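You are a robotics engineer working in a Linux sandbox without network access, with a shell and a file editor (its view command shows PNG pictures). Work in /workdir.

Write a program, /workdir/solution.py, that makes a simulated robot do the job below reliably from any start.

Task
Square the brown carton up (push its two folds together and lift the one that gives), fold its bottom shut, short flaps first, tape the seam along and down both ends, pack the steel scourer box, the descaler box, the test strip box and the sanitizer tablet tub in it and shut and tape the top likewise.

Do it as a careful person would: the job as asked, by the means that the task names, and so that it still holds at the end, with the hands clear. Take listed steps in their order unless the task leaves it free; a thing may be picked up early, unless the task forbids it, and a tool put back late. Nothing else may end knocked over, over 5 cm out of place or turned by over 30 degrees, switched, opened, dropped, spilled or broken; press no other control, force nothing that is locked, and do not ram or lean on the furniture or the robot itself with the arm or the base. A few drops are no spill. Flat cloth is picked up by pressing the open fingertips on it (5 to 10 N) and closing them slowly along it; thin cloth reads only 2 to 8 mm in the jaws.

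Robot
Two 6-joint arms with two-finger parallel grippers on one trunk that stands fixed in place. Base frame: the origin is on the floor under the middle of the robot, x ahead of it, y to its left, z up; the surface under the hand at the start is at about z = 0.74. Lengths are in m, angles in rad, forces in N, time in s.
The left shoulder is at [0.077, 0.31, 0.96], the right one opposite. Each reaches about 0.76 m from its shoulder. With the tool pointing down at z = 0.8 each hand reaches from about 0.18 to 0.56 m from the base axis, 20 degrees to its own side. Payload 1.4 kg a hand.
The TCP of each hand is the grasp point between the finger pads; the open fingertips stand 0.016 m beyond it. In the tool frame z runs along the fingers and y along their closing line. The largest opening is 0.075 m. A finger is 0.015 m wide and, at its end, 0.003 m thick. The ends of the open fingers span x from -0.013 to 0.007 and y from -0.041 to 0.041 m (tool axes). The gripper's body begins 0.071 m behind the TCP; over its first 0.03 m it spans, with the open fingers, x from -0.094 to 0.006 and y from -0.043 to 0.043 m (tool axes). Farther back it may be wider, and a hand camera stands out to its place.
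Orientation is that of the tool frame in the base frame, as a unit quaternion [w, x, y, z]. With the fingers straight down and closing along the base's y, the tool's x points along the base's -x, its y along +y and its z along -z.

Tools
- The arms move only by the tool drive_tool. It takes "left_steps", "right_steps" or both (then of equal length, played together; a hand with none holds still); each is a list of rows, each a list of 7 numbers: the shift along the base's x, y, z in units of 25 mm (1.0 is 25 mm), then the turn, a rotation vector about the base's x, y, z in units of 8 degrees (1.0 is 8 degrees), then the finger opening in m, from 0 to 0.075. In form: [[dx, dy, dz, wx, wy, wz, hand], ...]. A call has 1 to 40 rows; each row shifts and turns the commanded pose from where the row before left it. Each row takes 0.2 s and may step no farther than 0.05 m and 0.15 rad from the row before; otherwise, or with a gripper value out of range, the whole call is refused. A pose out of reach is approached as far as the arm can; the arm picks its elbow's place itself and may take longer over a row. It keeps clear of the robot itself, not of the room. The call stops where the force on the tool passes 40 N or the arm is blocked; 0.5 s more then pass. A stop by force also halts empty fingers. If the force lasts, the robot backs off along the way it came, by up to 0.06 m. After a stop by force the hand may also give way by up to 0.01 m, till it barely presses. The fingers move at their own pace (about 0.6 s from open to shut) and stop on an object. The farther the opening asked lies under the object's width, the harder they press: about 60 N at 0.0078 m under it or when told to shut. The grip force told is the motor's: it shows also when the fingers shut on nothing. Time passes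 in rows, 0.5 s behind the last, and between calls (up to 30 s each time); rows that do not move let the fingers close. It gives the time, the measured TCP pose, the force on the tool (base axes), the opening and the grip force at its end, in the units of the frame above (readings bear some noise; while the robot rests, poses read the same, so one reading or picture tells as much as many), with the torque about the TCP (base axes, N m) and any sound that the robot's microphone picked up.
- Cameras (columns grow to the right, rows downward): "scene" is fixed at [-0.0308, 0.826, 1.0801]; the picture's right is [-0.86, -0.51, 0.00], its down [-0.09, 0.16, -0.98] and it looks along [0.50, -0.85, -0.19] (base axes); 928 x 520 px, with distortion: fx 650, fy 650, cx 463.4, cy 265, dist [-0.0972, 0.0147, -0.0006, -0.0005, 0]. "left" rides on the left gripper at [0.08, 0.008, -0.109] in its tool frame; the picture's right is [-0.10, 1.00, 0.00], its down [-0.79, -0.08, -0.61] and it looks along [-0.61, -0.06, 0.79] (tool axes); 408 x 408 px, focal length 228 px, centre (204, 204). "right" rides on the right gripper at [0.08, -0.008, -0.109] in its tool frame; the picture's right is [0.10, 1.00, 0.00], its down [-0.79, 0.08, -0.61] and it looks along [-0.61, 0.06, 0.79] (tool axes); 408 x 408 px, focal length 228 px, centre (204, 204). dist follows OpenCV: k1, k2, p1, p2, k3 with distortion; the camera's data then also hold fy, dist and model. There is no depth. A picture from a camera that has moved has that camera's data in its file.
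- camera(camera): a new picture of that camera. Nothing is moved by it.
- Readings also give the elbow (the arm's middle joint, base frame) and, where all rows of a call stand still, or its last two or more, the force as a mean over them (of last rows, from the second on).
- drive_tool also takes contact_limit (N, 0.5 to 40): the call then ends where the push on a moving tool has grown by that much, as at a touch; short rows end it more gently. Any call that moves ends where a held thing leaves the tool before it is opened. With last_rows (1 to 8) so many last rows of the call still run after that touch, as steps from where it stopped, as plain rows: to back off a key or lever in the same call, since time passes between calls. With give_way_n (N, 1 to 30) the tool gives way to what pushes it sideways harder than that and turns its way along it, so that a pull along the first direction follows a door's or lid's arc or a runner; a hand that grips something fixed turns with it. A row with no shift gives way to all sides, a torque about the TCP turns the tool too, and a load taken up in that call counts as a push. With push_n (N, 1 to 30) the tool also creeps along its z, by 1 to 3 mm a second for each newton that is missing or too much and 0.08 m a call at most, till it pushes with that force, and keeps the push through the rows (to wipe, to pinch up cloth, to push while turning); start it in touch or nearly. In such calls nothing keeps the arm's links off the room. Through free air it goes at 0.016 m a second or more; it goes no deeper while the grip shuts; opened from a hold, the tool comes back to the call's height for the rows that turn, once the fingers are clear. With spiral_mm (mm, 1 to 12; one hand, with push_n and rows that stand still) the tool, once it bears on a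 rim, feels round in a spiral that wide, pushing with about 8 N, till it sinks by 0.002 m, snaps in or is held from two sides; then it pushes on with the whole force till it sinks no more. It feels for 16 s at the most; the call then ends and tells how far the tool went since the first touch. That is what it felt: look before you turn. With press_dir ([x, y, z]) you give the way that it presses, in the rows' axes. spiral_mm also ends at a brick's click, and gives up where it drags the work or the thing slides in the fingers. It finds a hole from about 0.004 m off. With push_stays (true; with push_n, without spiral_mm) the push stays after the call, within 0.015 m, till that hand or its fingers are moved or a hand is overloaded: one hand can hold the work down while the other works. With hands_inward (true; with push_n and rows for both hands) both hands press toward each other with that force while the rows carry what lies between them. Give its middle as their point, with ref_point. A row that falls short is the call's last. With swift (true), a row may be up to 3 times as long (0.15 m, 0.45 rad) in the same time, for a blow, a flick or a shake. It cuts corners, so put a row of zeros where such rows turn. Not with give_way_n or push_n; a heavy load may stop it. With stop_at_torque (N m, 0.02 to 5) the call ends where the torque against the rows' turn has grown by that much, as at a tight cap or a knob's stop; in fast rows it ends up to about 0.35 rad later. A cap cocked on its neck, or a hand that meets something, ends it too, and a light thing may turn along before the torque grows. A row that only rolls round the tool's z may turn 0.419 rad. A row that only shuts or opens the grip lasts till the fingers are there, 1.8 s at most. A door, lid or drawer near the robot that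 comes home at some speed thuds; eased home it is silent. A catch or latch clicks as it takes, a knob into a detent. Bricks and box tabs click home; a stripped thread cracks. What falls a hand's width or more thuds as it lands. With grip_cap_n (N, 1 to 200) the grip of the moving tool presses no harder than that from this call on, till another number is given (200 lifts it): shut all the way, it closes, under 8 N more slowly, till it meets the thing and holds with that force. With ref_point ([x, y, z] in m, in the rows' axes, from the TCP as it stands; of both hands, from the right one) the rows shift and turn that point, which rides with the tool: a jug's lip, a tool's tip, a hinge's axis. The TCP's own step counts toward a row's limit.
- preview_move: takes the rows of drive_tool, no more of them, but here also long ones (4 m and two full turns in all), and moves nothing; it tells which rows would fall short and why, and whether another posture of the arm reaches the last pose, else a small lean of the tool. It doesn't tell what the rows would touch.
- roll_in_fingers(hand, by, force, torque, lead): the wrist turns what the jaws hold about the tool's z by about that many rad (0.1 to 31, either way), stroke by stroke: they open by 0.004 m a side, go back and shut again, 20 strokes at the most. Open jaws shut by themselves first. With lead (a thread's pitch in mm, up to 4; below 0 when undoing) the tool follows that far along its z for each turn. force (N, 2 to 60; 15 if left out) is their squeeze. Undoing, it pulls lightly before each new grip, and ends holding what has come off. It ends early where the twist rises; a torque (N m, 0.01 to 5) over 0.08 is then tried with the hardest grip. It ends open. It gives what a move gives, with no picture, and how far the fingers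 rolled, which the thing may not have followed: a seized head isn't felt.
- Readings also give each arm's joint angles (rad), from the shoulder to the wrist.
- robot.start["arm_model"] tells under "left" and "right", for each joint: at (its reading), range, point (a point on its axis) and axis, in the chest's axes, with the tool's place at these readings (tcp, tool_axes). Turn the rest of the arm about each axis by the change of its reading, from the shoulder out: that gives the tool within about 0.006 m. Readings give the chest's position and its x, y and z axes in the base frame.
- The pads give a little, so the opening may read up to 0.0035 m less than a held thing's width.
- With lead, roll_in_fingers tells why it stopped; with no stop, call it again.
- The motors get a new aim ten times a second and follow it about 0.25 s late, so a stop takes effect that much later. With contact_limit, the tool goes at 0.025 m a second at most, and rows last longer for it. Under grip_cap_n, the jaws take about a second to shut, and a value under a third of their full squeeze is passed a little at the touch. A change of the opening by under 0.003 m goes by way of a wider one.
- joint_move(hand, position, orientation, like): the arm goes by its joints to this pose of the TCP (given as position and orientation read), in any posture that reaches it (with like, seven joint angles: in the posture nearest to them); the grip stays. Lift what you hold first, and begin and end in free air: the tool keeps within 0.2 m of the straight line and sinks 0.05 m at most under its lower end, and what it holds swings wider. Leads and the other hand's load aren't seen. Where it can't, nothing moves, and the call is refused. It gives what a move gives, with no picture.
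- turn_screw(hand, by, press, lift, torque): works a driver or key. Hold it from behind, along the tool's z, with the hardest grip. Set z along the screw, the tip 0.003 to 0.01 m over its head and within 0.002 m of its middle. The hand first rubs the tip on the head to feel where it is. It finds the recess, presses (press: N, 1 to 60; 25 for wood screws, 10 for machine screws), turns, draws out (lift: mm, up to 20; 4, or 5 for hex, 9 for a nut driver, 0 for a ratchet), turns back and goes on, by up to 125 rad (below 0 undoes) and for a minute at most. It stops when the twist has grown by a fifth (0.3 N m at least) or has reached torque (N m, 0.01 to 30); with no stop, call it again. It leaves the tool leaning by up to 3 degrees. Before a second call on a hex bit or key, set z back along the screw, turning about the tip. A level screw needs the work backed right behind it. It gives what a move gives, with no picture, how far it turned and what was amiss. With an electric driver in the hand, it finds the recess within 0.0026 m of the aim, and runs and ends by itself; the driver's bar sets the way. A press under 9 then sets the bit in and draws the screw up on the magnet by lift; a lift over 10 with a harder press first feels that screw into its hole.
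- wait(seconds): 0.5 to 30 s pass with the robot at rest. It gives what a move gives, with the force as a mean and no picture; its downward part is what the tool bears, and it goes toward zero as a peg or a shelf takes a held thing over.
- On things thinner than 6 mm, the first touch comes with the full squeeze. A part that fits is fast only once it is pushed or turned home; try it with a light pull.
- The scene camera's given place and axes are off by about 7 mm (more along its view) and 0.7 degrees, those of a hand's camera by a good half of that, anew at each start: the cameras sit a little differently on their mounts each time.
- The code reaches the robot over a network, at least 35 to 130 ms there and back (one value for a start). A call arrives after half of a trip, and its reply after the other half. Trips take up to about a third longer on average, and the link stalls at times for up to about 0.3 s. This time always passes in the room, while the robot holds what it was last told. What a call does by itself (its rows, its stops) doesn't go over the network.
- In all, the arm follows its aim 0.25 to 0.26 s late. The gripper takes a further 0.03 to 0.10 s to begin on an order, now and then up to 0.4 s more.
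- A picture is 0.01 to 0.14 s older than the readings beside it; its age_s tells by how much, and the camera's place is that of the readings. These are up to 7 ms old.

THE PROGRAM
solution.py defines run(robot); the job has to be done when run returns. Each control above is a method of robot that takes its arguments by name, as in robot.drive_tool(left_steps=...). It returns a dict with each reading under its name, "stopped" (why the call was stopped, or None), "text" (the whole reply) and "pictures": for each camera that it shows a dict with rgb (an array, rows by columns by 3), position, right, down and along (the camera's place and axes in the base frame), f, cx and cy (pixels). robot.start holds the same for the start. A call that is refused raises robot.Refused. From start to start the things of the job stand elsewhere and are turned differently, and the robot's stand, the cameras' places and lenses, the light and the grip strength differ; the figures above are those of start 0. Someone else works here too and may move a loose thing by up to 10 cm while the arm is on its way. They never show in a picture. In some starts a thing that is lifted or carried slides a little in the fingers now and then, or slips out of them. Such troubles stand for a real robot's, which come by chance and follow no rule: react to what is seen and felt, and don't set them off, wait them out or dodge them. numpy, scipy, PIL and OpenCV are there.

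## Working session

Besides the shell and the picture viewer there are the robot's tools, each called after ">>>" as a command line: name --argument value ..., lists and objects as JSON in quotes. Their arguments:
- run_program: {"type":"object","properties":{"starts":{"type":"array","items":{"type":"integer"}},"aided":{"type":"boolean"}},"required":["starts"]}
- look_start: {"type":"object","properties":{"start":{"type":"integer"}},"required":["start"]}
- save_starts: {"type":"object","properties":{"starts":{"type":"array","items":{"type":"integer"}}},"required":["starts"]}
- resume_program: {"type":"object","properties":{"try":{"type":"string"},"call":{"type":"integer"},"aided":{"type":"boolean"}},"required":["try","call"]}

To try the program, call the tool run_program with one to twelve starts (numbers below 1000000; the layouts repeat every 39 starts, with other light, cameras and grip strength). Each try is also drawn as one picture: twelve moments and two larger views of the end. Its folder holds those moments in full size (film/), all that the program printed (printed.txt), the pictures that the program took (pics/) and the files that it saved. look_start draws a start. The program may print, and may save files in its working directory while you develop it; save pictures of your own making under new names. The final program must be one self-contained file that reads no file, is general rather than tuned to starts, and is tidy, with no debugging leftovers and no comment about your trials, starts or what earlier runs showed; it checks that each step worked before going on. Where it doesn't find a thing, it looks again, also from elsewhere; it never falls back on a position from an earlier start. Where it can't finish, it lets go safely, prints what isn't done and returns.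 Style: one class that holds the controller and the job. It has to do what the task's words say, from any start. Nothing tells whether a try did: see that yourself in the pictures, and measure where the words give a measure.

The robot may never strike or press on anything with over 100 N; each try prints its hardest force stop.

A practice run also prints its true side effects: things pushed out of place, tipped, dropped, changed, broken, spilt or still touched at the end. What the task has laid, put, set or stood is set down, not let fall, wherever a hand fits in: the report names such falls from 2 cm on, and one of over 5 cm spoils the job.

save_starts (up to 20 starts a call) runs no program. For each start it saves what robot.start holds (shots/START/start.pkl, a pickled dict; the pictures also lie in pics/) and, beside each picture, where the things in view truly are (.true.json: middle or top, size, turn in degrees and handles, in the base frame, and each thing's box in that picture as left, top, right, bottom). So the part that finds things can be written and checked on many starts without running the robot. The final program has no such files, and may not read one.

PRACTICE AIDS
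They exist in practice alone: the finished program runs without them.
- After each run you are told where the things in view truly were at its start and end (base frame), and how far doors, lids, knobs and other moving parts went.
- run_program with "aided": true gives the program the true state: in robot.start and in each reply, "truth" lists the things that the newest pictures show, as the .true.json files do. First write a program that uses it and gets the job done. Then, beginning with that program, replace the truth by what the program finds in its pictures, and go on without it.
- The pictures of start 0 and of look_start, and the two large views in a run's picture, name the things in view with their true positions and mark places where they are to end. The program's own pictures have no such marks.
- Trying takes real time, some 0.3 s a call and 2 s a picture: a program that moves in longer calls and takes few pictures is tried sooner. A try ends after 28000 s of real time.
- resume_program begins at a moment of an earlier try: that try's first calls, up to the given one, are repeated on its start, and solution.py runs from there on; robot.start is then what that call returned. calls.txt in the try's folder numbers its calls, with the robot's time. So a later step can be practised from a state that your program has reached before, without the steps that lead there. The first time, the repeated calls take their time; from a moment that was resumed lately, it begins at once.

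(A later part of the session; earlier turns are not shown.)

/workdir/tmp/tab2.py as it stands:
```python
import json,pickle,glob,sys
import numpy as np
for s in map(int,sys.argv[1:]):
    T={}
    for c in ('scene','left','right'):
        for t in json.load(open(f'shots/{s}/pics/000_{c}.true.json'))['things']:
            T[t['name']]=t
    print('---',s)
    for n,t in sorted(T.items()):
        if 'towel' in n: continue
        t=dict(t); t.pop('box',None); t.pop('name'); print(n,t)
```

View /workdir/tmp/a.png

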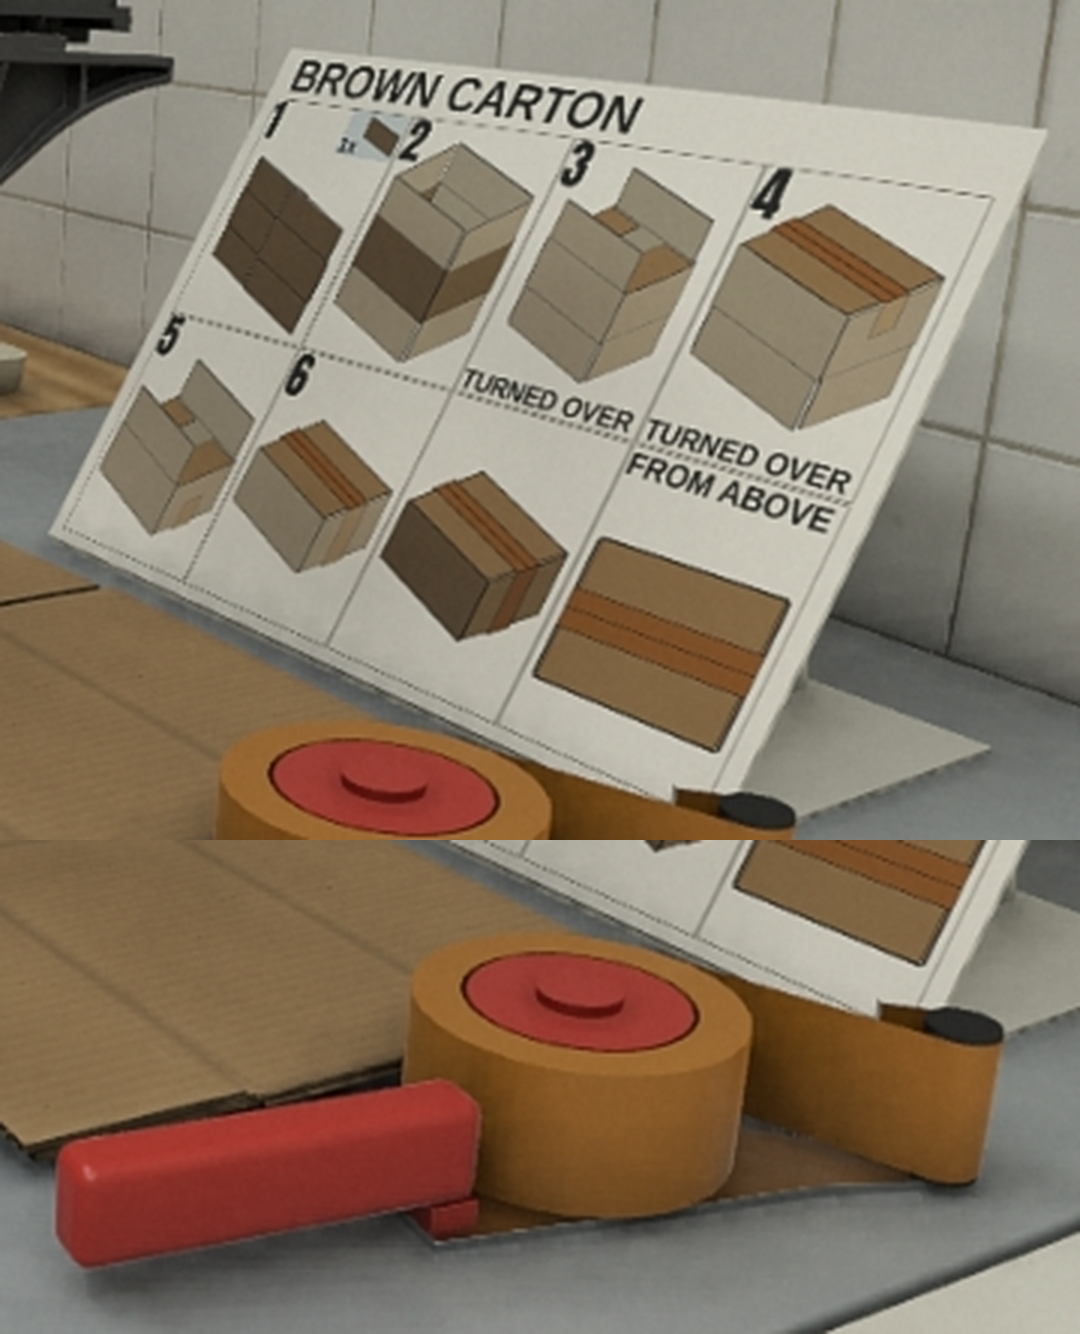

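View /workdir/tmp/b.png

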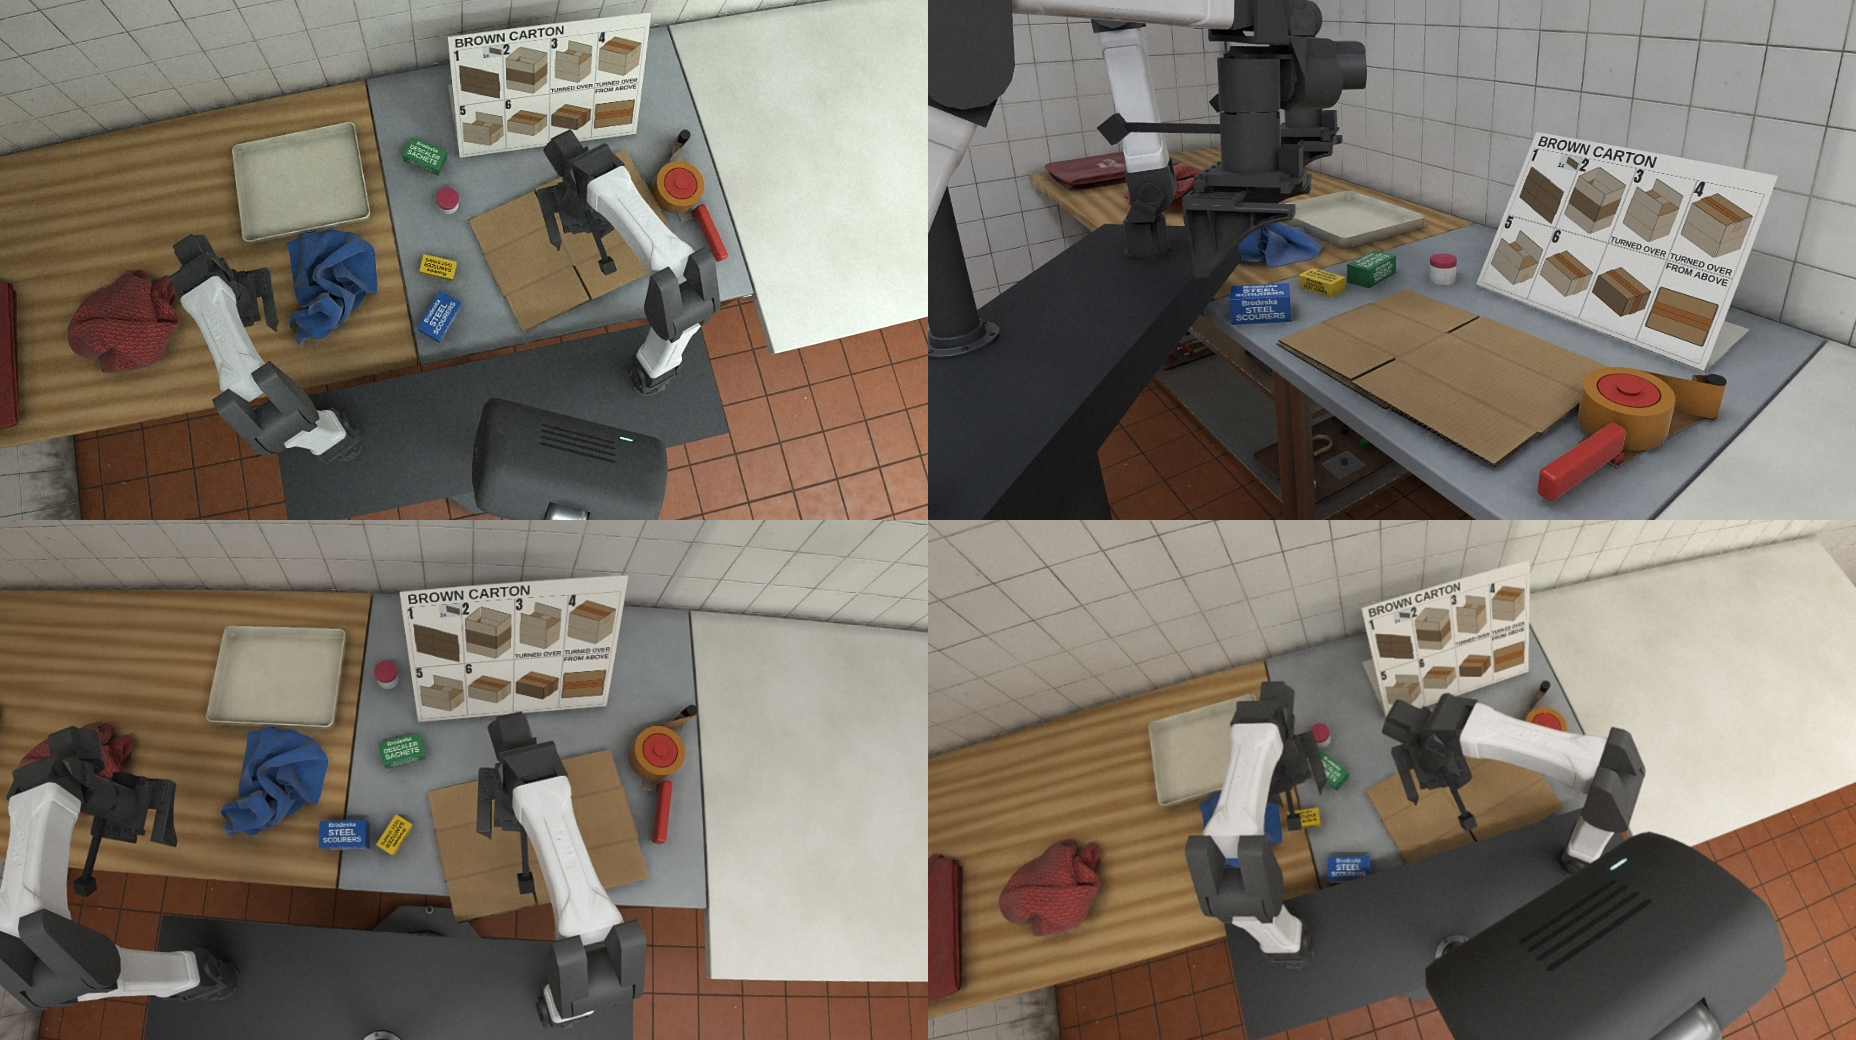

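```bash
cd /workdir; cat > tmp/k.py <<'E'
import pickle,numpy as np
from scipy.spatial.transform import Rotation as Ro
np.set_printoptions(precision=4,suppress=True)
for s in (0,1,5):
  d=pickle.load(open(f'shots/{s}/start.pkl','rb'))
  for h in ('left','right'):
    m=d['arm_model'][h]
    at=np.array(m['at']);P=np.array(m['point']);A=np.array(m['axis']);tcp=np.array(m['tcp']);Rt=np.array(m['tool_axes']).T
    q=np.array([0,0,0,np.pi/2,0,np.pi/2,0])
    R=np.eye(3);t=np.zeros(3);pts=[];ax=[]
    for i in range(7):
        pts.append(R@P[i]+t);ax.append(R@A[i])
        if i==2: continue
        Ri=Ro.from_rotvec(A[i]/np.linalg.norm(A[i])*(q[i]-at[i])).as_matrix()
        t=t+R@(P[i]-Ri@P[i]);R=R@Ri
    print(s,h);print(np.c_[pts,ax]);print(R@tcp+t, (R@Rt).ravel())
E
python3 tmp/k.py | head -40; python3 - <<'E'
import pickle,numpy as np
for s in range(39):
    d=pickle.load(open(f'/workdir/shots/{s}/start.pkl','rb'))
    print(s,d['left_position'],d['right_position'],d['chest position'],d['pictures']['left']['f'],d['pictures']['left']['rgb'].shape,d['pictures']['scene']['f'],d['pictures']['scene']['rgb'].shape) if s%4==0 else 0
E
python3 tmp/tab2.py 12 | cut -c1-150
```

```text
0 left
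[[ 0.06    0.3    -0.0409  0.      0.     -1.    ]
 [ 0.08    0.3     0.     -0.0001  1.      0.    ]
 [ 0.08    0.3     0.      0.      0.      0.    ]
 [ 0.08    0.3     0.264  -0.0001  1.     -0.    ]
 [ 0.325   0.3     0.324  -0.0001  1.      0.    ]
 [ 0.399   0.3     0.3635  0.0002  0.      1.    ]
 [ 0.4343  0.3     0.324  -1.     -0.0002  0.0002]]
[0.5653 0.3001 0.28  ] [-0.0002 -0.0002  1.      0.0001  1.      0.0002 -1.      0.0001 -0.0002]
0 right
[[ 0.06   -0.3    -0.0409  0.      0.      1.    ]
 [ 0.08   -0.3     0.      0.      1.      0.    ]
 [ 0.08   -0.3     0.      0.      0.      0.    ]
 [ 0.08   -0.3     0.264   0.      1.     -0.    ]
 [ 0.325  -0.3     0.324   0.      1.      0.    ]
 [ 0.3991 -0.3     0.3634 -0.      0.     -1.    ]
 [ 0.4343 -0.3     0.324   1.      0.     -0.0001]]
[ 0.5654 -0.3     0.2799] [-0.0001 -0.      1.     -0.      1.      0.     -1.     -0.0001 -0.0001]
1 left
[[ 0.06    0.3    -0.0409  0.      0.     -1.    ]
 [ 0.08    0.3     0.     -0.0001  1.      0.    ]
 [ 0.08    0.3     0.      0.      0.      0.    ]
 [ 0.08    0.3     0.2641 -0.0001  1.     -0.    ]
 [ 0.3249  0.3     0.324  -0.0001  1.      0.    ]
 [ 0.399   0.3     0.3635 -0.0001 -0.      1.    ]
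 [ 0.4343  0.3     0.3241 -1.     -0.     -0.0001]]
[0.5653 0.3    0.28  ] [ 0.0001  0.      1.      0.      1.      0.     -1.     -0.0001  0.0001]
1 right
[[ 0.06   -0.3    -0.0409  0.      0.      1.    ]
 [ 0.08   -0.3     0.      0.      1.      0.    ]
 [ 0.08   -0.3     0.      0.      0.      0.    ]
 [ 0.0801 -0.3     0.264   0.      1.      0.    ]
 [ 0.325  -0.2999  0.324   0.      1.      0.    ]
 [ 0.399  -0.3     0.3635  0.0001 -0.     -1.    ]
 [ 0.4343 -0.3     0.324   1.     -0.      0.    ]]
[ 0.5652 -0.3001  0.28  ] [ 0.  0.  1.  0.  1. -0. -1. -0.  0.]
5 left
[[ 0.06    0.3    -0.0409  0.      0.     -1.    ]
 [ 0.0799  0.3     0.      0.      1.      0.    ]
 [ 0.0799  0.3     0.      0.      0.      0.    ]
0 [0.2701, 0.4509, 1.007] [0.3023, -0.1388, 0.9597] [0.0002, 0.0, 0.9598] 227.7 (408, 408, 3) 650.0 (520, 928, 3)
4 [0.2824, 0.4323, 0.9593] [0.3513, -0.1776, 0.9596] [-0.0001, -0.0001, 0.9601] 227.7 (408, 408, 3) 571.8 (520, 928, 3)
8 [0.2677, 0.0447, 0.9962] [0.3265, -0.2215, 0.9972] [0.0, 0.0001, 0.9601] 227.7 (408, 408, 3) 438.0 (520, 928, 3)
12 [0.2553, 0.3714, 0.9588] [0.2697, 0.0066, 0.9848] [-0.0, 0.0002, 0.96] 227.7 (408, 408, 3) 650.0 (520, 928, 3)
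16 [0.3107, 0.1164, 0.9609] [0.3422, -0.195, 0.9604] [0.0001, -0.0, 0.9601] 227.7 (408, 408, 3) 506.5 (520, 928, 3)
20 [0.2725, 0.4492, 1.0071] [0.3051, -0.13, 0.9595] [-0.0001, -0.0001, 0.96] 227.7 (408, 408, 3) 650.0 (520, 928, 3)
24 [0.2946, 0.1562, 1.01] [0.2561, -0.0859, 0.9948] [-0.0, -0.0, 0.9599] 227.7 (408, 408, 3) 650.0 (520, 928, 3)
28 [0.3039, 0.1313, 0.9593] [0.2829, -0.1741, 1.0232] [-0.0001, -0.0001, 0.9598] 227.7 (408, 408, 3) 650.0 (520, 928, 3)
32 [0.2862, 0.4187, 0.9567] [0.2839, -0.1731, 1.0269] [-0.0, 0.0, 0.96] 227.7 (408, 408, 3) 596.0 (520, 928, 3)
36 [0.3205, 0.0835, 0.9607] [0.2922, -0.1607, 1.018] [-0.0, 0.0001, 0.96] 227.7 (408, 408, 3) 608.6 (520, 928, 3)
--- 12
brown carton {'centre': [0.451, 0.27, 0.742], 'size': [0.24, 0.111, 0.004], 'yaw': -42.0, 'tilt': 0, 'foot_top_z': [0.74, 0.743]}
brown carton back bottom flap {'centre': [0.513, 0.083, 0.752], 'handles': [[0.519, 0.031, 0.752]], 'moves': 'turns', 'axis': [0.75, -0.66, 0.0], 'piv
brown carton back wall {'centre': [0.579, 0.157, 0.752], 'moves': 'turns', 'axis': [-0.66, -0.75, 0.0], 'pivot': [0.669, 0.078, 0.75], 'now': 178.0, '
brown carton front bottom flap {'centre': [0.386, 0.196, 0.742], 'handles': [[0.334, 0.195, 0.742]], 'moves': 'turns', 'axis': [-0.75, 0.66, 0.0], 'pi
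brown carton front top flap {'centre': [0.517, 0.344, 0.742], 'handles': [[0.54, 0.37, 0.742]], 'moves': 'turns', 'axis': [0.75, -0.66, 0.0], 'pivot':
brown carton inside {'top': [0.419, 0.233, 0.828], 'size': [0.228, 0.158], 'yaw': -42.0}
brown carton left bottom flap {'centre': [0.362, 0.222, 0.749], 'handles': [[0.36, 0.178, 0.75]], 'moves': 'turns', 'axis': [0.75, -0.66, 0.03], 'pivo
brown carton left top flap {'centre': [0.488, 0.364, 0.749], 'handles': [[0.511, 0.39, 0.749]], 'moves': 'turns', 'axis': [-0.75, 0.66, -0.03], 'pivot
brown carton left wall {'centre': [0.425, 0.293, 0.749], 'moves': 'turns', 'axis': [-0.66, -0.75, 0.0], 'pivot': [0.489, 0.237, 0.75], 'now': 2.0, 'sh
brown carton right bottom flap {'centre': [0.542, 0.063, 0.745], 'handles': [[0.499, 0.055, 0.744]], 'moves': 'turns', 'axis': [-0.75, 0.66, -0.03], '
brown carton right wall {'centre': [0.605, 0.134, 0.745], 'moves': 'turns', 'axis': [-0.66, -0.75, 0.0], 'pivot': [0.541, 0.19, 0.743], 'now': 2.0, 's
descaler box {'centre': [0.388, 0.514, 0.758], 'size': [0.09, 0.05, 0.036], 'yaw': 61.0, 'tilt': 0, 'foot_top_z': [0.74, 0.776]}
sanitizer tablet tub {'centre': [0.52, 0.511, 0.762], 'size': [0.05, 0.05, 0.045], 'yaw': 132.0, 'tilt': 0, 'foot_top_z': [0.74, 0.785]}
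steel scourer box {'centre': [0.223, 0.335, 0.762], 'size': [0.095, 0.055, 0.045], 'yaw': 13.0, 'tilt': 0, 'foot_top_z': [0.74, 0.785]}
test strip box {'centre': [0.305, 0.452, 0.753], 'size': [0.075, 0.04, 0.026], 'yaw': -29.0, 'tilt': 0, 'foot_top_z': [0.74, 0.766]}
```

```bash
cd /workdir; mkdir -p dev; cat > dev/core0.py <<'E'
import numpy as np, cv2, pickle, time
from scipy.spatial.transform import Rotation as Ro, Slerp
np.set_printoptions(precision=4,suppress=True,linewidth=160)
def rv(v): return Ro.from_rotvec(np.asarray(v,float)).as_matrix()
def Rx(d): return rv([np.radians(d),0,0])
def Ry(d): return rv([0,np.radians(d),0])
def Rz(d): return rv([0,0,np.radians(d)])
def logR(R): return Ro.from_matrix(R).as_rotvec()
def qR(q): return Ro.from_quat([q[1],q[2],q[3],q[0]]).as_matrix()
DOWN=np.diag([-1.,1,-1])
class Bot:
    def __init__(s,robot):
        s.r=robot; s.o=robot.start; s.log=[]
        s.w={h:min(.075,s.o[h+'_width']) for h in('left','right')}
        s.cmd={h:s.pose(h) for h in('left','right')}
    def pose(s,h): return np.array(s.o[h+'_position']),qR(s.o[h+'_orientation'])
    def rows(s,h,p,R,w,n):
        p0,R0=s.cmd[h]
        d=(np.array(p)-p0)/n/.025; t=np.degrees(logR(R@R0.T))/n/8
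        return [[*map(float,d),*map(float,t),float(w)]]*n
    def need(s,h,p,R,v):
        p0,R0=s.cmd[h]
        return max(1,int(np.ceil(np.linalg.norm(np.array(p)-p0)/v)),int(np.ceil(np.linalg.norm(logR(R@R0.T))/.13)))
    def go(s,v=.035,tag='',**kw):
        T={}
        for h in('left','right'):
            if h in kw:
                t=list(kw.pop(h))+[None]*2
                T[h]=(np.array(t[0] if t[0] is not None else s.cmd[h][0],float),t[1] if t[1] is not None else s.cmd[h][1],t[2] if t[2] is not None else s.w[h])
        n=min(40,max(s.need(h,t[0],t[1],v) for h,t in T.items()))
        s.o=s.r.drive_tool(**{h+'_steps':s.rows(h,*t,n) for h,t in T.items()},**kw)
        for h,t in T.items():
            s.cmd[h]=t[:2]; s.w[h]=t[2]
            p,R=s.pose(h)
            print(tag,h,'t',s.o['t'],'cmd',t[0],'err mm',np.round((p-t[0])*1e3,1),'deg',np.round(np.degrees(logR(R@t[1].T)),1),'F',s.o[h+'_wrist_force'],'w',s.o[h+'_width'],s.o['stopped'])
        return s.o
    def snap(s,*cams):
        for c in cams:
            o=s.r.camera(camera=c); s.log.append(o)
        return o
    def save(s): pickle.dump(s.log,open('log.pkl','wb'))
E
cat dev/core0.py > solution.py; cat >> solution.py <<'E'
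def run(robot):
    b=Bot(robot)
    print(robot.start.keys())
    t=time.time()
    o=b.go(right=([.38,-.5,.95],DOWN)); print(o['text']); print(o.keys(), o.get('pictures',{}).keys()); print(o.get('truth'))
    b.go(right=([.38,-.5,.95],DOWN))
    b.go(right=([.38,-.5,.95],DOWN))
    o=b.snap('right'); print(o['text'],o.keys())
    b.go(right=([.40,-.54,.90],Ry(20)@DOWN)); b.snap('right')
    b.go(right=([.50,-.54,.85],Ry(20)@DOWN)); b.snap('right')
    b.go(right=([.50,-.50,.84],Rz(-70)@DOWN)); b.snap('right')
    b.go(right=([.50,-.50,.84],Rz(-110)@DOWN)); b.snap('right')
    b.go(right=([.50,-.55,.86],DOWN))
    b.go(right=([.50,-.57,.82],Rz(70)@DOWN)); b.snap('right')
    b.go(right=([.40,-.57,.86],Rz(80)@DOWN)); b.snap('right')
    b.go(right=([.35,-.25,1.0],Ry(15)@DOWN)); b.snap('right','scene')
    print(time.time()-t)
    b.save()
E
```

```text
(no output)
```

>>> run_program --starts '[8]' --aided true

```text
start 8: the program ran to its end; ended at 20 s after 20 calls; force stops 0; side effects: none; picture: runs/004_start8/film.png
truly, at the start (base frame, m): brown carton middle [0.39, -0.165, 0.742], turned -90.0 degrees; steel scourer box middle [0.263, 0.018, 0.762], turned 106.0 degrees; brown carton inside top [0.34, -0.165, 0.828], turned -90.0 degrees; descaler box middle [0.454, 0.034, 0.758], turned -130.0 degrees; test strip box middle [0.321, 0.119, 0.753], turned -21.0 degrees; sanitizer tablet tub middle [0.557, 0.027, 0.762], turned -147.0 degrees; brown carton front bottom flap middle [0.291, -0.165, 0.742], turned to 0.0 degrees (shut 90.0, open 0.0); brown carton left bottom flap middle [0.295, -0.13, 0.749], turned to 0.0 degrees (shut 90.0, open 0.0); brown carton back bottom flap middle [0.291, -0.335, 0.752], turned to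 0.0 degrees (shut 90.0, open 0.0); brown carton left wall middle [0.39, -0.13, 0.749], turned to 2.0 degrees (shut 90.0, open 0.0); brown carton back wall middle [0.39, -0.335, 0.752], turned to 178.0 degrees (shut 90.0, open 0.0); brown carton front top flap middle [0.489, -0.165, 0.742], turned to 0.0 degrees (shut 90.0, open 0.0); brown carton left top flap middle [0.485, -0.13, 0.749], turned to 0.0 degrees (shut 90.0, open 0.0); brown carton back top flap middle [0.489, -0.335, 0.752], turned to 0.0 degrees (shut 90.0, open 0.0); blue tea towel middle [0.382, 0.302, 0.764], its own corners [[0.32, 0.398, 0.742], [0.338, 0.267, 0.741], [0.362, 0.2, 0.742], [0.518, 0.381, 0.742]], 27% lying open; red tape gun middle [0.399, -0.54, 0.769], turned 0.0 degrees
truly, at the end (base frame, m): brown carton middle [0.39, -0.165, 0.742], turned -90.0 degrees; steel scourer box middle [0.263, 0.018, 0.762], turned 106.0 degrees; brown carton inside top [0.34, -0.165, 0.828], turned -90.0 degrees; descaler box middle [0.454, 0.034, 0.758], turned -130.0 degrees; test strip box middle [0.321, 0.119, 0.753], turned -21.0 degrees; sanitizer tablet tub middle [0.557, 0.027, 0.762], turned -147.0 degrees; brown carton back bottom flap middle [0.291, -0.335, 0.752], turned to 0.0 degrees (shut 90.0, open 0.0); brown carton back wall middle [0.39, -0.335, 0.752], turned to 178.0 degrees (shut 90.0, open 0.0); brown carton left bottom flap middle [0.295, -0.13, 0.749], turned to 0.0 degrees (shut 90.0, open 0.0); brown carton front bottom flap middle [0.291, -0.165, 0.742], turned to 0.0 degrees (shut 90.0, open 0.0); brown carton left wall middle [0.39, -0.13, 0.749], turned to 2.0 degrees (shut 90.0, open 0.0); brown carton back top flap middle [0.489, -0.335, 0.752], turned to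 0.0 degrees (shut 90.0, open 0.0); blue tea towel middle [0.382, 0.302, 0.764], its own corners [[0.32, 0.398, 0.742], [0.338, 0.267, 0.741], [0.362, 0.2, 0.742], [0.518, 0.381, 0.742]], 27% lying open; brown carton front top flap middle [0.489, -0.165, 0.742], turned to 0.0 degrees (shut 90.0, open 0.0); brown carton left top flap middle [0.485, -0.13, 0.749], turned to 0.0 degrees (shut 90.0, open 0.0); red tape gun middle [0.399, -0.54, 0.769], turned 0.0 degrees
truly, parts that move: brown carton front bottom flap turns from 90 (shut) to 0 (open) degrees: 0 at the start, 0 to 0 on the way, 0 at the end; brown carton left bottom flap turns from 90 (shut) to 0 (open) degrees: 0 at the start, 0 to 0 on the way, 0 at the end; brown carton back bottom flap turns from 90 (shut) to 0 (open) degrees: 0 at the start, 0 to 0 on the way, 0 at the end; brown carton left wall turns from 90 (shut) to 0 (open) degrees: 2 at the start, 2 to 2 on the way, 2 at the end; brown carton back wall turns from 90 (shut) to 0 (open) degrees: 178 at the start, 178 to 178 on the way, 178 at the end; brown carton front top flap turns from 90 (shut) to 0 (open) degrees: 0 at the start, 0 to 0 on the way, 0 at the end; brown carton left top flap turns from 90 (shut) to 0 (open) degrees: 0 at the start, 0 to 0 on the way, 0 at the end; brown carton back top flap turns from 90 (shut) to 0 (open) degrees: 0 at the start, 0 to 0 on the way, 0 at the end
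9], 'now': 0.0, 'shut_open': [90.0, 0.0]}, {'name': 'brown carton left wall', 'centre': [0.39, -0.13, 0.749], 'moves': 'turns', 'axis': [-1.0, 0.0, 0.0], 'pivot': [0.39, -0.215, 0.75], 'now': 2.0, 'shut_open': [90.0, 0.0]}, {'name': 'brown carton front bottom flap', 'centre': [0.291, -0.165, 0.742], 'handles': [[0.256, -0.126, 0.742]], 'moves': 'turns', 'axis': [0.0, 1.0, 0.0], 'pivot': [0.334, -0.165, 0.742], 'now': 0.0, 'shut_open': [90.0, 0.0]}, {'name': 'blue tea towel', 'centre': [0.382, 0.302, 0.764], 'corners': [[0.362, 0.2, 0.742], [0.499, 0.216, 0.745], [0.518, 0.381, 0.742], [0.284, 0.382, 0.741]], 'top_z': 0.84, 'own_corners': [[0.32, 0.398, 0.742], [0.338, 0.267, 0.741], [0.362, 0.2, 0.742], [0.518, 0.381, 0.742]], 'lies_open': 0.27}, {'name': 'brown carton left top flap', 'centre': [0.485, -0.13, 0.749], 'handles': [[0.52, -0.13, 0.749]], 'moves': 'turns', 'axis': [0.0, 1.0, -0.03], 'pivot': [0.442, -0.13, 0.749], 'now': 0.0, 'shut_open': [90.0, 0.0]}, {'name': 'brown carton front top flap', 'centre': [0.489, -0.165, 0.742], 'handles': [[0.524, -0.165, 0.742]], 'moves': 'turns', 'axis': [0.0, -1.0, 0.0], 'pivot': [0.446, -0.165, 0.742], 'now': 0.0, 'shut_open': [90.0, 0.0]}]
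 right t 3.2 cmd [ 0.38 -0.5   0.95] err mm [-2.3  0.6  1.9] deg [-0.2 -0.5 -0.6] F [-3.7, 2.7, -2.5] w 0.0749 None
 right t 3.9 cmd [ 0.38 -0.5   0.95] err mm [-2.2  0.6  1.9] deg [-0.2 -0.5 -0.6] F [-4.7, 2.3, -1.4] w 0.0749 None
taken dict_keys(['stopped', 'text', 'taken', 'truth', 'pictures'])
 right t 5.0 cmd [ 0.4  -0.54  0.9 ] err mm [-5.1 18.7 21. ] deg [ -0.9 -12.9  -0.2] F [-5.4, 2.8, -2.3] w 0.0749 None
 right t 5.8 cmd [ 0.5  -0.54  0.85] err mm [-98.3  15.8  72. ] deg [ -1.6 -13.8   0.1] F [-6.8, 2.9, -2.4] w 0.0749 None
 right t 8.4 cmd [ 0.5  -0.5   0.84] err mm [-108.4   22.5   63.6] deg [-8.6 -1.7  2.2] F [3.8, -1.2, 0.9] w 0.0749 None
 right t 10.3 cmd [ 0.5  -0.5   0.84] err mm [-102.6   23.4   61.6] deg [-9.1  4.2  2.4] F [2.4, -0.4, -1.0] w 0.0749 None
 right t 13.9 cmd [ 0.5  -0.55  0.86] err mm [-104.9   23.8   70.1] deg [ -1.4 -11.   -2. ] F [-3.4, 3.5, -1.3] w 0.0749 None
 right t 16.5 cmd [ 0.5  -0.57  0.82] err mm [-100.3   19.6   77.2] deg [ 8.3 -5.4 -1.7] F [0.6, 1.1, 1.2] w 0.0749 None
 right t 17.7 cmd [ 0.4  -0.57  0.86] err mm [-68.2  21.1  51.2] deg [10.4 -2.7 -4.5] F [3.3, -1.8, 0.9] w 0.0749 None
 right t 20.3 cmd [ 0.35 -0.25  1.  ] err mm [-58.6 -40.3  23.4] deg [  3.3 -13.4  14.3] F [-1.0, -0.6, -1.4] w 0.0749 None
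34.249114751815796
```

```bash
cd /workdir; ls runs/004_start8 runs/004_start8/*/ ; cut -c1-400 runs/004_start8/printed.txt | head -60; cut -c1-300 runs/004_start8/calls.txt
```

```text
runs/004_start8:
calls.txt
film
film.png
log.pkl
pics
printed.txt
solution.py

runs/004_start8/film/:
00_0s.png
01_0s.png
02_5s.png
03_5s.png
04_10s.png
05_10s.png
06_16s.png
07_16s.png
08_20s.png
09_20s.png
10_20s.png
11_20s.png

runs/004_start8/pics/:
000_left.json
000_left.png
000_right.json
000_right.png
000_scene.json
000_scene.png
004_right.json
004_right.png
006_right.json
006_right.png
009_right.json
009_right.png
011_right.json
011_right.png
014_right.json
014_right.png
018_right.json
018_right.png
020_right.json
020_right.png
022_right.json
022_right.png
023_scene.json
023_scene.png
dict_keys(['stopped', 'text', 't', 'left_position', 'left_orientation', 'left_wrist_force', 'left_ft_torque', 'left_width', 'left_gripper_force', 'left_joint angles', 'left_elbow', 'right_position', 'right_orientation', 'right_wrist_force', 'right_ft_torque', 'right_width', 'right_gripper_force', 'right_joint angles', 'right_elbow', 'chest position', 'chest axes', 'truth', 'pictures', 'arm_model']
 right t 2.4 cmd [ 0.38 -0.5   0.95] err mm [-0.3  0.4  1.3] deg [-0.5 -1.  -1.3] F [-4.4, 2.5, -1.2] w 0.0749 None
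t: 2.4
left_position: [0.2676, 0.0446, 0.9962]
left_orientation: [0.0, 0.006, 1.0, -0.006]
left_wrist_force: [-0.5, 0.4, -0.1]
left_ft_torque: [-0.02, 0.0, 0.05]
left_width: 0.0749
left_gripper_force: 0.1
left_joint angles: [0.789, 0.332, 0.0, 1.374, 1.428, 1.562, 0.777]
left_elbow: [0.135, 0.2249, 1.21]
right_position: [0.3797, -0.4996, 0.9513]
right_orientation: [0.009, 0.011, 1.0, -0.004]
right_wrist_force: [-4.4, 2.5, -1.2]
right_ft_torque: [0.03, -0.03, -0.08]
right_width: 0.0749
right_gripper_force: 0.0
right_joint angles: [-0.504, 0.553, 0.0, 1.227, 1.342, 1.569, -0.483]
right_elbow: [0.1994, -0.377, 1.1849]
right joints allow a turn about the tool's z of: [2.618, -1.571]
chest position: [0.0, -0.0, 0.9601]
chest axes: [[1.0, 0.0, 0.0], [0.0, 1.0, 0.0001], [0.0, -0.0001, 1.0]]
dict_keys(['stopped', 'text', 't', 'left_position', 'left_orientation', 'left_wrist_force', 'left_ft_torque', 'left_width', 'left_gripper_force', 'left_joint angles', 'left_elbow', 'right_position', 'right_orientation', 'right_wrist_force', 'right_ft_torque', 'right_width', 'right_gripper_force', 'right_joint angles', 'right_elbow', "right joints allow a turn about the tool's z of", 'chest positio
[{'name': 'brown carton', 'centre': [0.39, -0.165, 0.742], 'size': [0.24, 0.111, 0.004], 'yaw': -90.0, 'tilt': 0, 'foot_top_z': [0.74, 0.743]}, {'name': 'steel scourer box', 'centre': [0.263, 0.018, 0.762], 'size': [0.095, 0.055, 0.045], 'yaw': 106.0, 'tilt': 0, 'foot_top_z': [0.74, 0.785]}, {'name': 'brown carton inside', 'top': [0.34, -0.165, 0.828], 'size': [0.228, 0.158], 'yaw': -90.0}, {'name
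 right t 3.2 cmd [ 0.38 -0.5   0.95] err mm [-2.3  0.6  1.9] deg [-0.2 -0.5 -0.6] F [-3.7, 2.7, -2.5] w 0.0749 None
 right t 3.9 cmd [ 0.38 -0.5   0.95] err mm [-2.2  0.6  1.9] deg [-0.2 -0.5 -0.6] F [-4.7, 2.3, -1.4] w 0.0749 None
taken dict_keys(['stopped', 'text', 'taken', 'truth', 'pictures'])
 right t 5.0 cmd [ 0.4  -0.54  0.9 ] err mm [-5.1 18.7 21. ] deg [ -0.9 -12.9  -0.2] F [-5.4, 2.8, -2.3] w 0.0749 None
 right t 5.8 cmd [ 0.5  -0.54  0.85] err mm [-98.3  15.8  72. ] deg [ -1.6 -13.8   0.1] F [-6.8, 2.9, -2.4] w 0.0749 None
 right t 8.4 cmd [ 0.5  -0.5   0.84] err mm [-108.4   22.5   63.6] deg [-8.6 -1.7  2.2] F [3.8, -1.2, 0.9] w 0.0749 None
 right t 10.3 cmd [ 0.5  -0.5   0.84] err mm [-102.6   23.4   61.6] deg [-9.1  4.2  2.4] F [2.4, -0.4, -1.0] w 0.0749 None
 right t 13.9 cmd [ 0.5  -0.55  0.86] err mm [-104.9   23.8   70.1] deg [ -1.4 -11.   -2. ] F [-3.4, 3.5, -1.3] w 0.0749 None
 right t 16.5 cmd [ 0.5  -0.57  0.82] err mm [-100.3   19.6   77.2] deg [ 8.3 -5.4 -1.7] F [0.6, 1.1, 1.2] w 0.0749 None
 right t 17.7 cmd [ 0.4  -0.57  0.86] err mm [-68.2  21.1  51.2] deg [10.4 -2.7 -4.5] F [3.3, -1.8, 0.9] w 0.0749 None
 right t 20.3 cmd [ 0.35 -0.25  1.  ] err mm [-58.6 -40.3  23.4] deg [  3.3 -13.4  14.3] F [-1.0, -0.6, -1.4] w 0.0749 None
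34.249114751815796
1 2.4 s drive_tool
2 3.2 s drive_tool
3 3.9 s drive_tool
4 4.0 s camera
5 5.0 s drive_tool
6 5.0 s camera
7 5.8 s drive_tool
8 5.9 s camera
9 8.4 s drive_tool
10 8.5 s camera
11 10.3 s drive_tool
12 10.3 s camera
13 13.9 s drive_tool
14 16.5 s drive_tool
15 16.5 s camera
16 17.7 s drive_tool
17 17.7 s camera
18 20.3 s drive_tool
19 20.4 s camera
20 20.4 s camera
```

View /workdir/runs/004_start8/film.png

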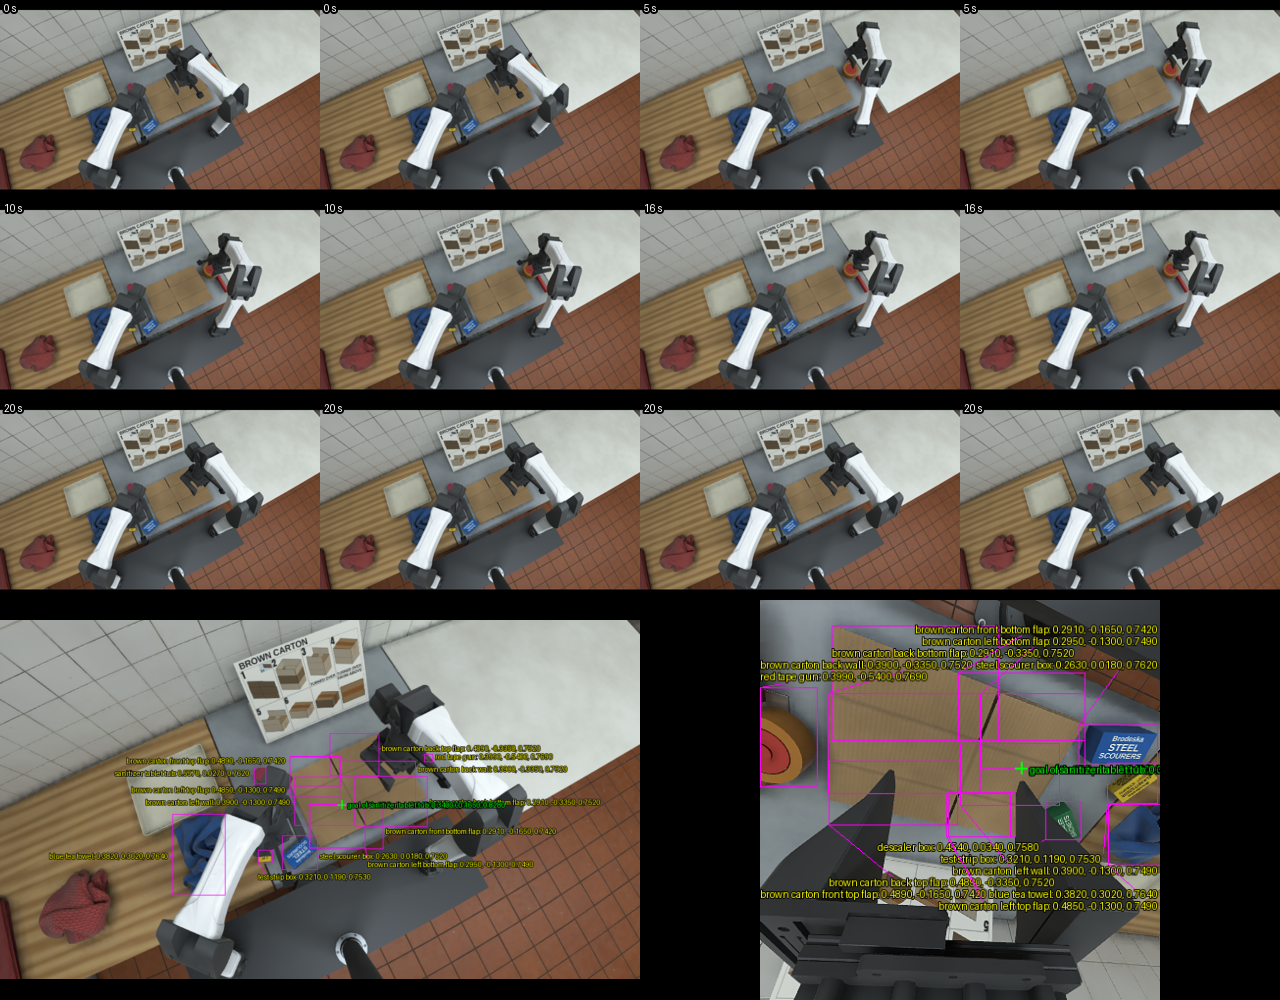

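```bash
cd /workdir; cat > dev/kin.py <<'E'
import numpy as np, cv2, pickle, time
from scipy.spatial.transform import Rotation as Ro, Slerp
np.set_printoptions(precision=4,suppress=True,linewidth=160)
def rv(v): return Ro.from_rotvec(np.asarray(v,float)).as_matrix()
def rx(a): c,s=np.cos(a),np.sin(a); return np.array([[1,0,0],[0,c,-s],[0,s,c]])
def ry(a): c,s=np.cos(a),np.sin(a); return np.array([[c,0,s],[0,1,0],[-s,0,c]])
def rz(a): c,s=np.cos(a),np.sin(a); return np.array([[c,-s,0],[s,c,0],[0,0,1]])
def Rx(d): return rx(np.radians(d))
def Ry(d): return ry(np.radians(d))
def Rz(d): return rz(np.radians(d))
def logR(R): return Ro.from_matrix(R).as_rotvec()
def qR(q): return Ro.from_quat([q[1],q[2],q[3],q[0]]).as_matrix()
DOWN=np.diag([-1.,1,-1])
R0=np.array([[0,0,1],[0,1,0],[-1,0,0.]])
SIDE={'left':1,'right':-1}
TIP=np.array([.044,0,.1663])
LO=np.array([-2.5,-1.536,.035,-1.536,-1.536,-2.059]);HI=np.array([2.5,2.059,3.054,1.536,1.536,2.059])
def base(h): return np.array([.06,.3*SIDE[h],.96])
def angles(h,q):
    s=-SIDE[h]
    return np.array([s*q[0],q[1],q[3],q[4],-s*(q[5]-np.pi/2),s*q[6]])
def fk(h,a,full=False):
    R=rz(a[0]); S=base(h)+R@[.02,0,0]
    R=R@ry(a[1]); E=S+R@[0,0,.264]
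    R=R@ry(a[2]-np.pi/2); P=E+R@[.245,0,.06]
    R=R@ry(a[3]); W=P+R@[.074,0,0]
    R=R@rz(a[4])@rx(a[5])@R0
    if full: return W+R@TIP,R,(S,E,P,W)
    return W+R@TIP,R
def ik(h,p,R):
    W=np.asarray(p)-R@TIP-base(h)
    a1=np.arctan2(W[1],W[0]); M=rz(-a1)@R@R0.T
    a5=np.arcsin(np.clip(M[1,0],-1,1)); ph=np.arctan2(-M[2,0],M[0,0])
    if ph<-np.pi/2: ph+=2*np.pi
    a6=np.arctan2(-M[1,2],M[1,1])
    r=np.hypot(W[0],W[1])-.02-.074*np.cos(ph); z=W[2]+.074*np.sin(ph)
    l1,l2=.264,np.hypot(.245,.06); d=np.hypot(r,z)
    c=(d*d-l1*l1-l2*l2)/(2*l1*l2)
    if abs(c)>1: return None
    e=np.arccos(c)
    a2=np.arctan2(r,z)-np.arctan2(l2*np.sin(e),l1+l2*np.cos(e))
    a3=e+np.arctan2(.06,.245)
    return np.array([a1,a2,a3,ph-a2-a3+np.pi/2,a5,a6])
def margin(h,p,R):
    a=ik(h,p,R)
    if a is None: return -1
    m=np.minimum(a-LO,HI-a); m[2]=min(m[2],a[2]-.45)
    return m.min()
def tool(z,x):
    z=np.array(z,float);z/=np.linalg.norm(z);x=np.array(x,float);x-=z*(x@z);x/=np.linalg.norm(x)
    return np.c_[x,np.cross(z,x),z]
E
cat > tmp/k2.py <<'E'
import sys; sys.path.insert(0,'dev')
from kin import *
for s in (0,1,8):
  d=pickle.load(open(f'shots/{s}/start.pkl','rb'))
  for h in SIDE:
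    a=angles(h,d[h+'_joint angles']);p,R=fk(h,a)
    print(p-d[h+'_position'],logR(R@qR(d[h+'_orientation']).T),ik(h,p,R)-a)
print('tool down, right arm: max inward tilt / reach')
for z in (.76,.85,.95,1.05,1.1):
    print(z,[ (round(x,2),round(margin('right',[x,-.3,z],DOWN),2)) for x in np.arange(.15,.62,.05)])
print('horizontal fwd')
for z in (.8,.9,1.0,1.1,1.2):
    print(z,[ (round(x,2),round(margin('right',[x,-.3,z],R0),2)) for x in np.arange(.3,.8,.05)])
E
python3 tmp/k2.py | sed 's/np.float64//g'
```

```text
[-0.0002  0.     -0.0004] [-0.001   0.0006  0.001 ] [-0. -0.  0.  0.  0.  0.]
[-0.0001 -0.0007 -0.0005] [-0.0009  0.0003  0.001 ] [ 0. -0.  0. -0.  0.  0.]
[-0.0001  0.0001  0.0001] [-0.001  -0.0001 -0.0001] [-0. -0.  0. -0. -0. -0.]
[-0.0001 -0.0001 -0.0004] [ 0.0001  0.0015 -0.002 ] [ 0. -0.  0. -0. -0.  0.]
[-0.0002  0.0004 -0.0004] [ 0.0011  0.0015 -0.    ] [ 0. -0.  0. -0.  0.  0.]
[ 0.0002 -0.0003  0.0004] [ 0.0014 -0.0014 -0.001 ] [-0.  0.  0.  0.  0. -0.]
tool down, right arm: max inward tilt / reach
0.76 [((0.15), (0.14)), ((0.2), (0.34)), ((0.25), (0.54)), ((0.3), (0.76)), ((0.35), (0.99)), ((0.4), (0.9)), ((0.45), (0.76)), ((0.5), (0.58)), ((0.55), (-0.11)), ((0.6), -1)]
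0.85 [((0.15), (0.35)), ((0.2), (0.51)), ((0.25), (0.68)), ((0.3), (0.74)), ((0.35), (0.69)), ((0.4), (0.61)), ((0.45), (0.49)), ((0.5), (0.31)), ((0.55), -1), ((0.6), -1)]
0.95 [((0.15), (0.18)), ((0.2), (0.28)), ((0.25), (0.33)), ((0.3), (0.34)), ((0.35), (0.31)), ((0.4), (0.24)), ((0.45), (0.12)), ((0.5), -1), ((0.55), -1), ((0.6), -1)]
1.05 [((0.15), (-0.18)), ((0.2), (-0.11)), ((0.25), (-0.07)), ((0.3), (-0.06)), ((0.35), (-0.1)), ((0.4), (-0.21)), ((0.45), -1), ((0.5), -1), ((0.55), -1), ((0.6), -1)]
1.1 [((0.15), (-0.36)), ((0.2), (-0.3)), ((0.25), (-0.27)), ((0.3), (-0.29)), ((0.35), (-0.37)), ((0.4), -1), ((0.45), -1), ((0.5), -1), ((0.55), -1), ((0.6), -1)]
horizontal fwd
0.8 [((0.3), (-2.68)), ((0.35), (-1.46)), ((0.4), (-1.05)), ((0.45), (-0.73)), ((0.5), (-0.47)), ((0.55), (-0.26)), ((0.6), (-0.07)), ((0.65), (0.11)), ((0.7), (0.29)), ((0.75), (0.49))]
0.9 [((0.3), (-1.76)), ((0.35), (-1.06)), ((0.4), (-0.46)), ((0.45), (-0.23)), ((0.5), (-0.07)), ((0.55), (0.07)), ((0.6), (0.21)), ((0.65), (0.34)), ((0.7), (0.49)), ((0.75), (0.66))]
1.0 [((0.3), (0.01)), ((0.35), (0.02)), ((0.4), (0.12)), ((0.45), (0.28)), ((0.5), (0.46)), ((0.55), (0.53)), ((0.6), (0.58)), ((0.65), (0.67)), ((0.7), (0.78)), ((0.75), (0.91))]
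1.1 [((0.3), (0.28)), ((0.35), (0.41)), ((0.4), (0.47)), ((0.45), (0.57)), ((0.5), (0.71)), ((0.55), (0.88)), ((0.6), (0.99)), ((0.65), (1.03)), ((0.7), (1.02)), ((0.75), (0.67))]
1.2 [((0.3), (0.51)), ((0.35), (0.69)), ((0.4), (0.88)), ((0.45), (0.97)), ((0.5), (1.09)), ((0.55), (1.24)), ((0.6), (1.17)), ((0.65), (0.93)), ((0.7), (0.6)), ((0.75), (-0.08))]
```

```bash
cd /workdir; cat > dev/bot0.py <<'E'
class Bot:
    def __init__(s,robot):
        s.r=robot; s.o=robot.start; s.log=[]
        s.w={h:min(.075,s.o[h+'_width']) for h in SIDE}
        s.cmd={h:s.pose(h) for h in SIDE}
    def pose(s,h): return np.array(s.o[h+'_position']),qR(s.o[h+'_orientation'])
    def rows(s,h,p,R,w,n):
        p0,R_=s.cmd[h]
        d=(np.array(p)-p0)/n/.025; t=np.degrees(logR(R@R_.T))/n/8
        for k in range(1,n+1):
            m=margin(h,p0+d*.025*k,rv(np.radians(t*8*k))@R_)
            if m<0.01: print('!! limit',h,k,n,m,ik(h,p0+d*.025*k,rv(np.radians(t*8*k))@R_)); break
        return [[*map(float,d),*map(float,t),float(w)]]*n
    def need(s,h,p,R,v):
        p0,R_=s.cmd[h]
        return max(1,int(np.ceil(np.linalg.norm(np.array(p)-p0)/v)),int(np.ceil(np.linalg.norm(logR(R@R_.T))/.13)))
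    def go(s,v=.035,tag='',**kw):
        T={}
        for h in SIDE:
            if h in kw:
                t=list(kw.pop(h))+[None]*2
                T[h]=(np.array(t[0] if t[0] is not None else s.cmd[h][0],float),t[1] if t[1] is not None else s.cmd[h][1],t[2] if t[2] is not None else s.w[h])
        n=min(40,max(s.need(h,t[0],t[1],v) for h,t in T.items()))
        s.o=s.r.drive_tool(**{h+'_steps':s.rows(h,*t,n) for h,t in T.items()},**kw)
        for h,t in T.items():
            s.cmd[h]=t[:2]; s.w[h]=t[2]
            p,R=s.pose(h)
            print(tag,h[0],'t',s.o['t'],'cmd',np.round(t[0],3),'err',np.round((p-t[0])*1e3,1),np.round(np.degrees(logR(R@t[1].T)),1),'F',s.o[h+'_wrist_force'],'w',s.o[h+'_width'],s.o['stopped'] or '')
            if s.o['stopped']: s.cmd[h]=(p,R)
        extra=[l for l in s.o['text'].split('\n') if not l.startswith(('left_','right_','t:','chest','left joints','right joints'))]
        if extra: print('  >>',extra)
        return s.o
    def snap(s,*cams):
        for c in cams:
            o=s.r.camera(camera=c); o['state']={k:v for k,v in s.o.items() if k not in('pictures','truth')}; s.log.append(o)
        return o
    def truth(s,*keys):
        for t in s.log[-1].get('truth',[]):
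            if any(k in t['name'] for k in keys): print('    ',t['name'].replace('brown carton','bc'),t.get('centre'),*[f'{k}={t[k]}' for k in('now','yaw','tilt','axis') if k in t])
    def save(s): pickle.dump(s.log,open('log.pkl','wb'))
E
cat > mk.sh <<'E'
#!/bin/bash
cat dev/kin.py dev/bot0.py - > solution.py
E
chmod +x mk.sh; ./mk.sh <<'E'
def run(robot):
    b=Bot(robot)
    b.go(right=([.38,-.5,.95],DOWN))
    print(robot.preview_move(right_steps=[[0,0,0,0,0,0,.075],[1,0,0,0,0,0,.075]])['text'])
    b.go(right=([.40,-.54,.86],Ry(12)@DOWN)); b.snap('right')
    b.go(right=([.48,-.54,.83],Ry(15)@DOWN)); b.snap('right')
    b.go(right=([.48,-.52,.83],Rz(-100)@DOWN)); b.snap('right')
    b.go(right=([.52,-.55,.83],Ry(-25)@Rz(-100)@DOWN)); b.snap('right')
    b.go(right=([.48,-.55,.85],DOWN))
    b.go(right=([.48,-.57,.83],Rz(75)@DOWN)); b.snap('right')
    b.go(right=([.52,-.55,.83],Ry(-25)@Rz(75)@DOWN)); b.snap('right')
    b.go(right=([.38,-.56,.85],Rz(75)@DOWN)); b.snap('right')
    b.go(right=([.35,-.25,.98],DOWN)); b.snap('right','scene')
    b.save()
E
cat > mont.py <<'E'
import sys,glob
from PIL import Image, ImageDraw
# mont.py out scale cols files...
out,sc,cols=sys.argv[1],float(sys.argv[2]),int(sys.argv[3])
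ims=[(f,Image.open(f).convert('RGB')) for f in sys.argv[4:]]
ims=[(f,(i.rotate(180) if i.size[0]==i.size[1] else i)) for f,i in ims]
H=int(max(i.size[1] for f,i in ims)*sc)
ims=[(f,i.resize((int(i.size[0]*sc),int(i.size[1]*sc)),Image.LANCZOS)) for f,i in ims]
rows=[ims[k:k+cols] for k in range(0,len(ims),cols)]
W=Image.new('RGB',(max(sum(i.size[0] for f,i in r) for r in rows),sum(max(i.size[1] for f,i in r) for r in rows)))
y=0
for r in rows:
    x=0
    for f,i in r:
        W.paste(i,(x,y)); ImageDraw.Draw(W).text((x+3,y+3),f.split('/')[-1][:-4],fill=(255,255,0)); x+=i.size[0]
    y+=max(i.size[1] for f,i in r)
W.save(out)
E
```

```text
(no output)
```

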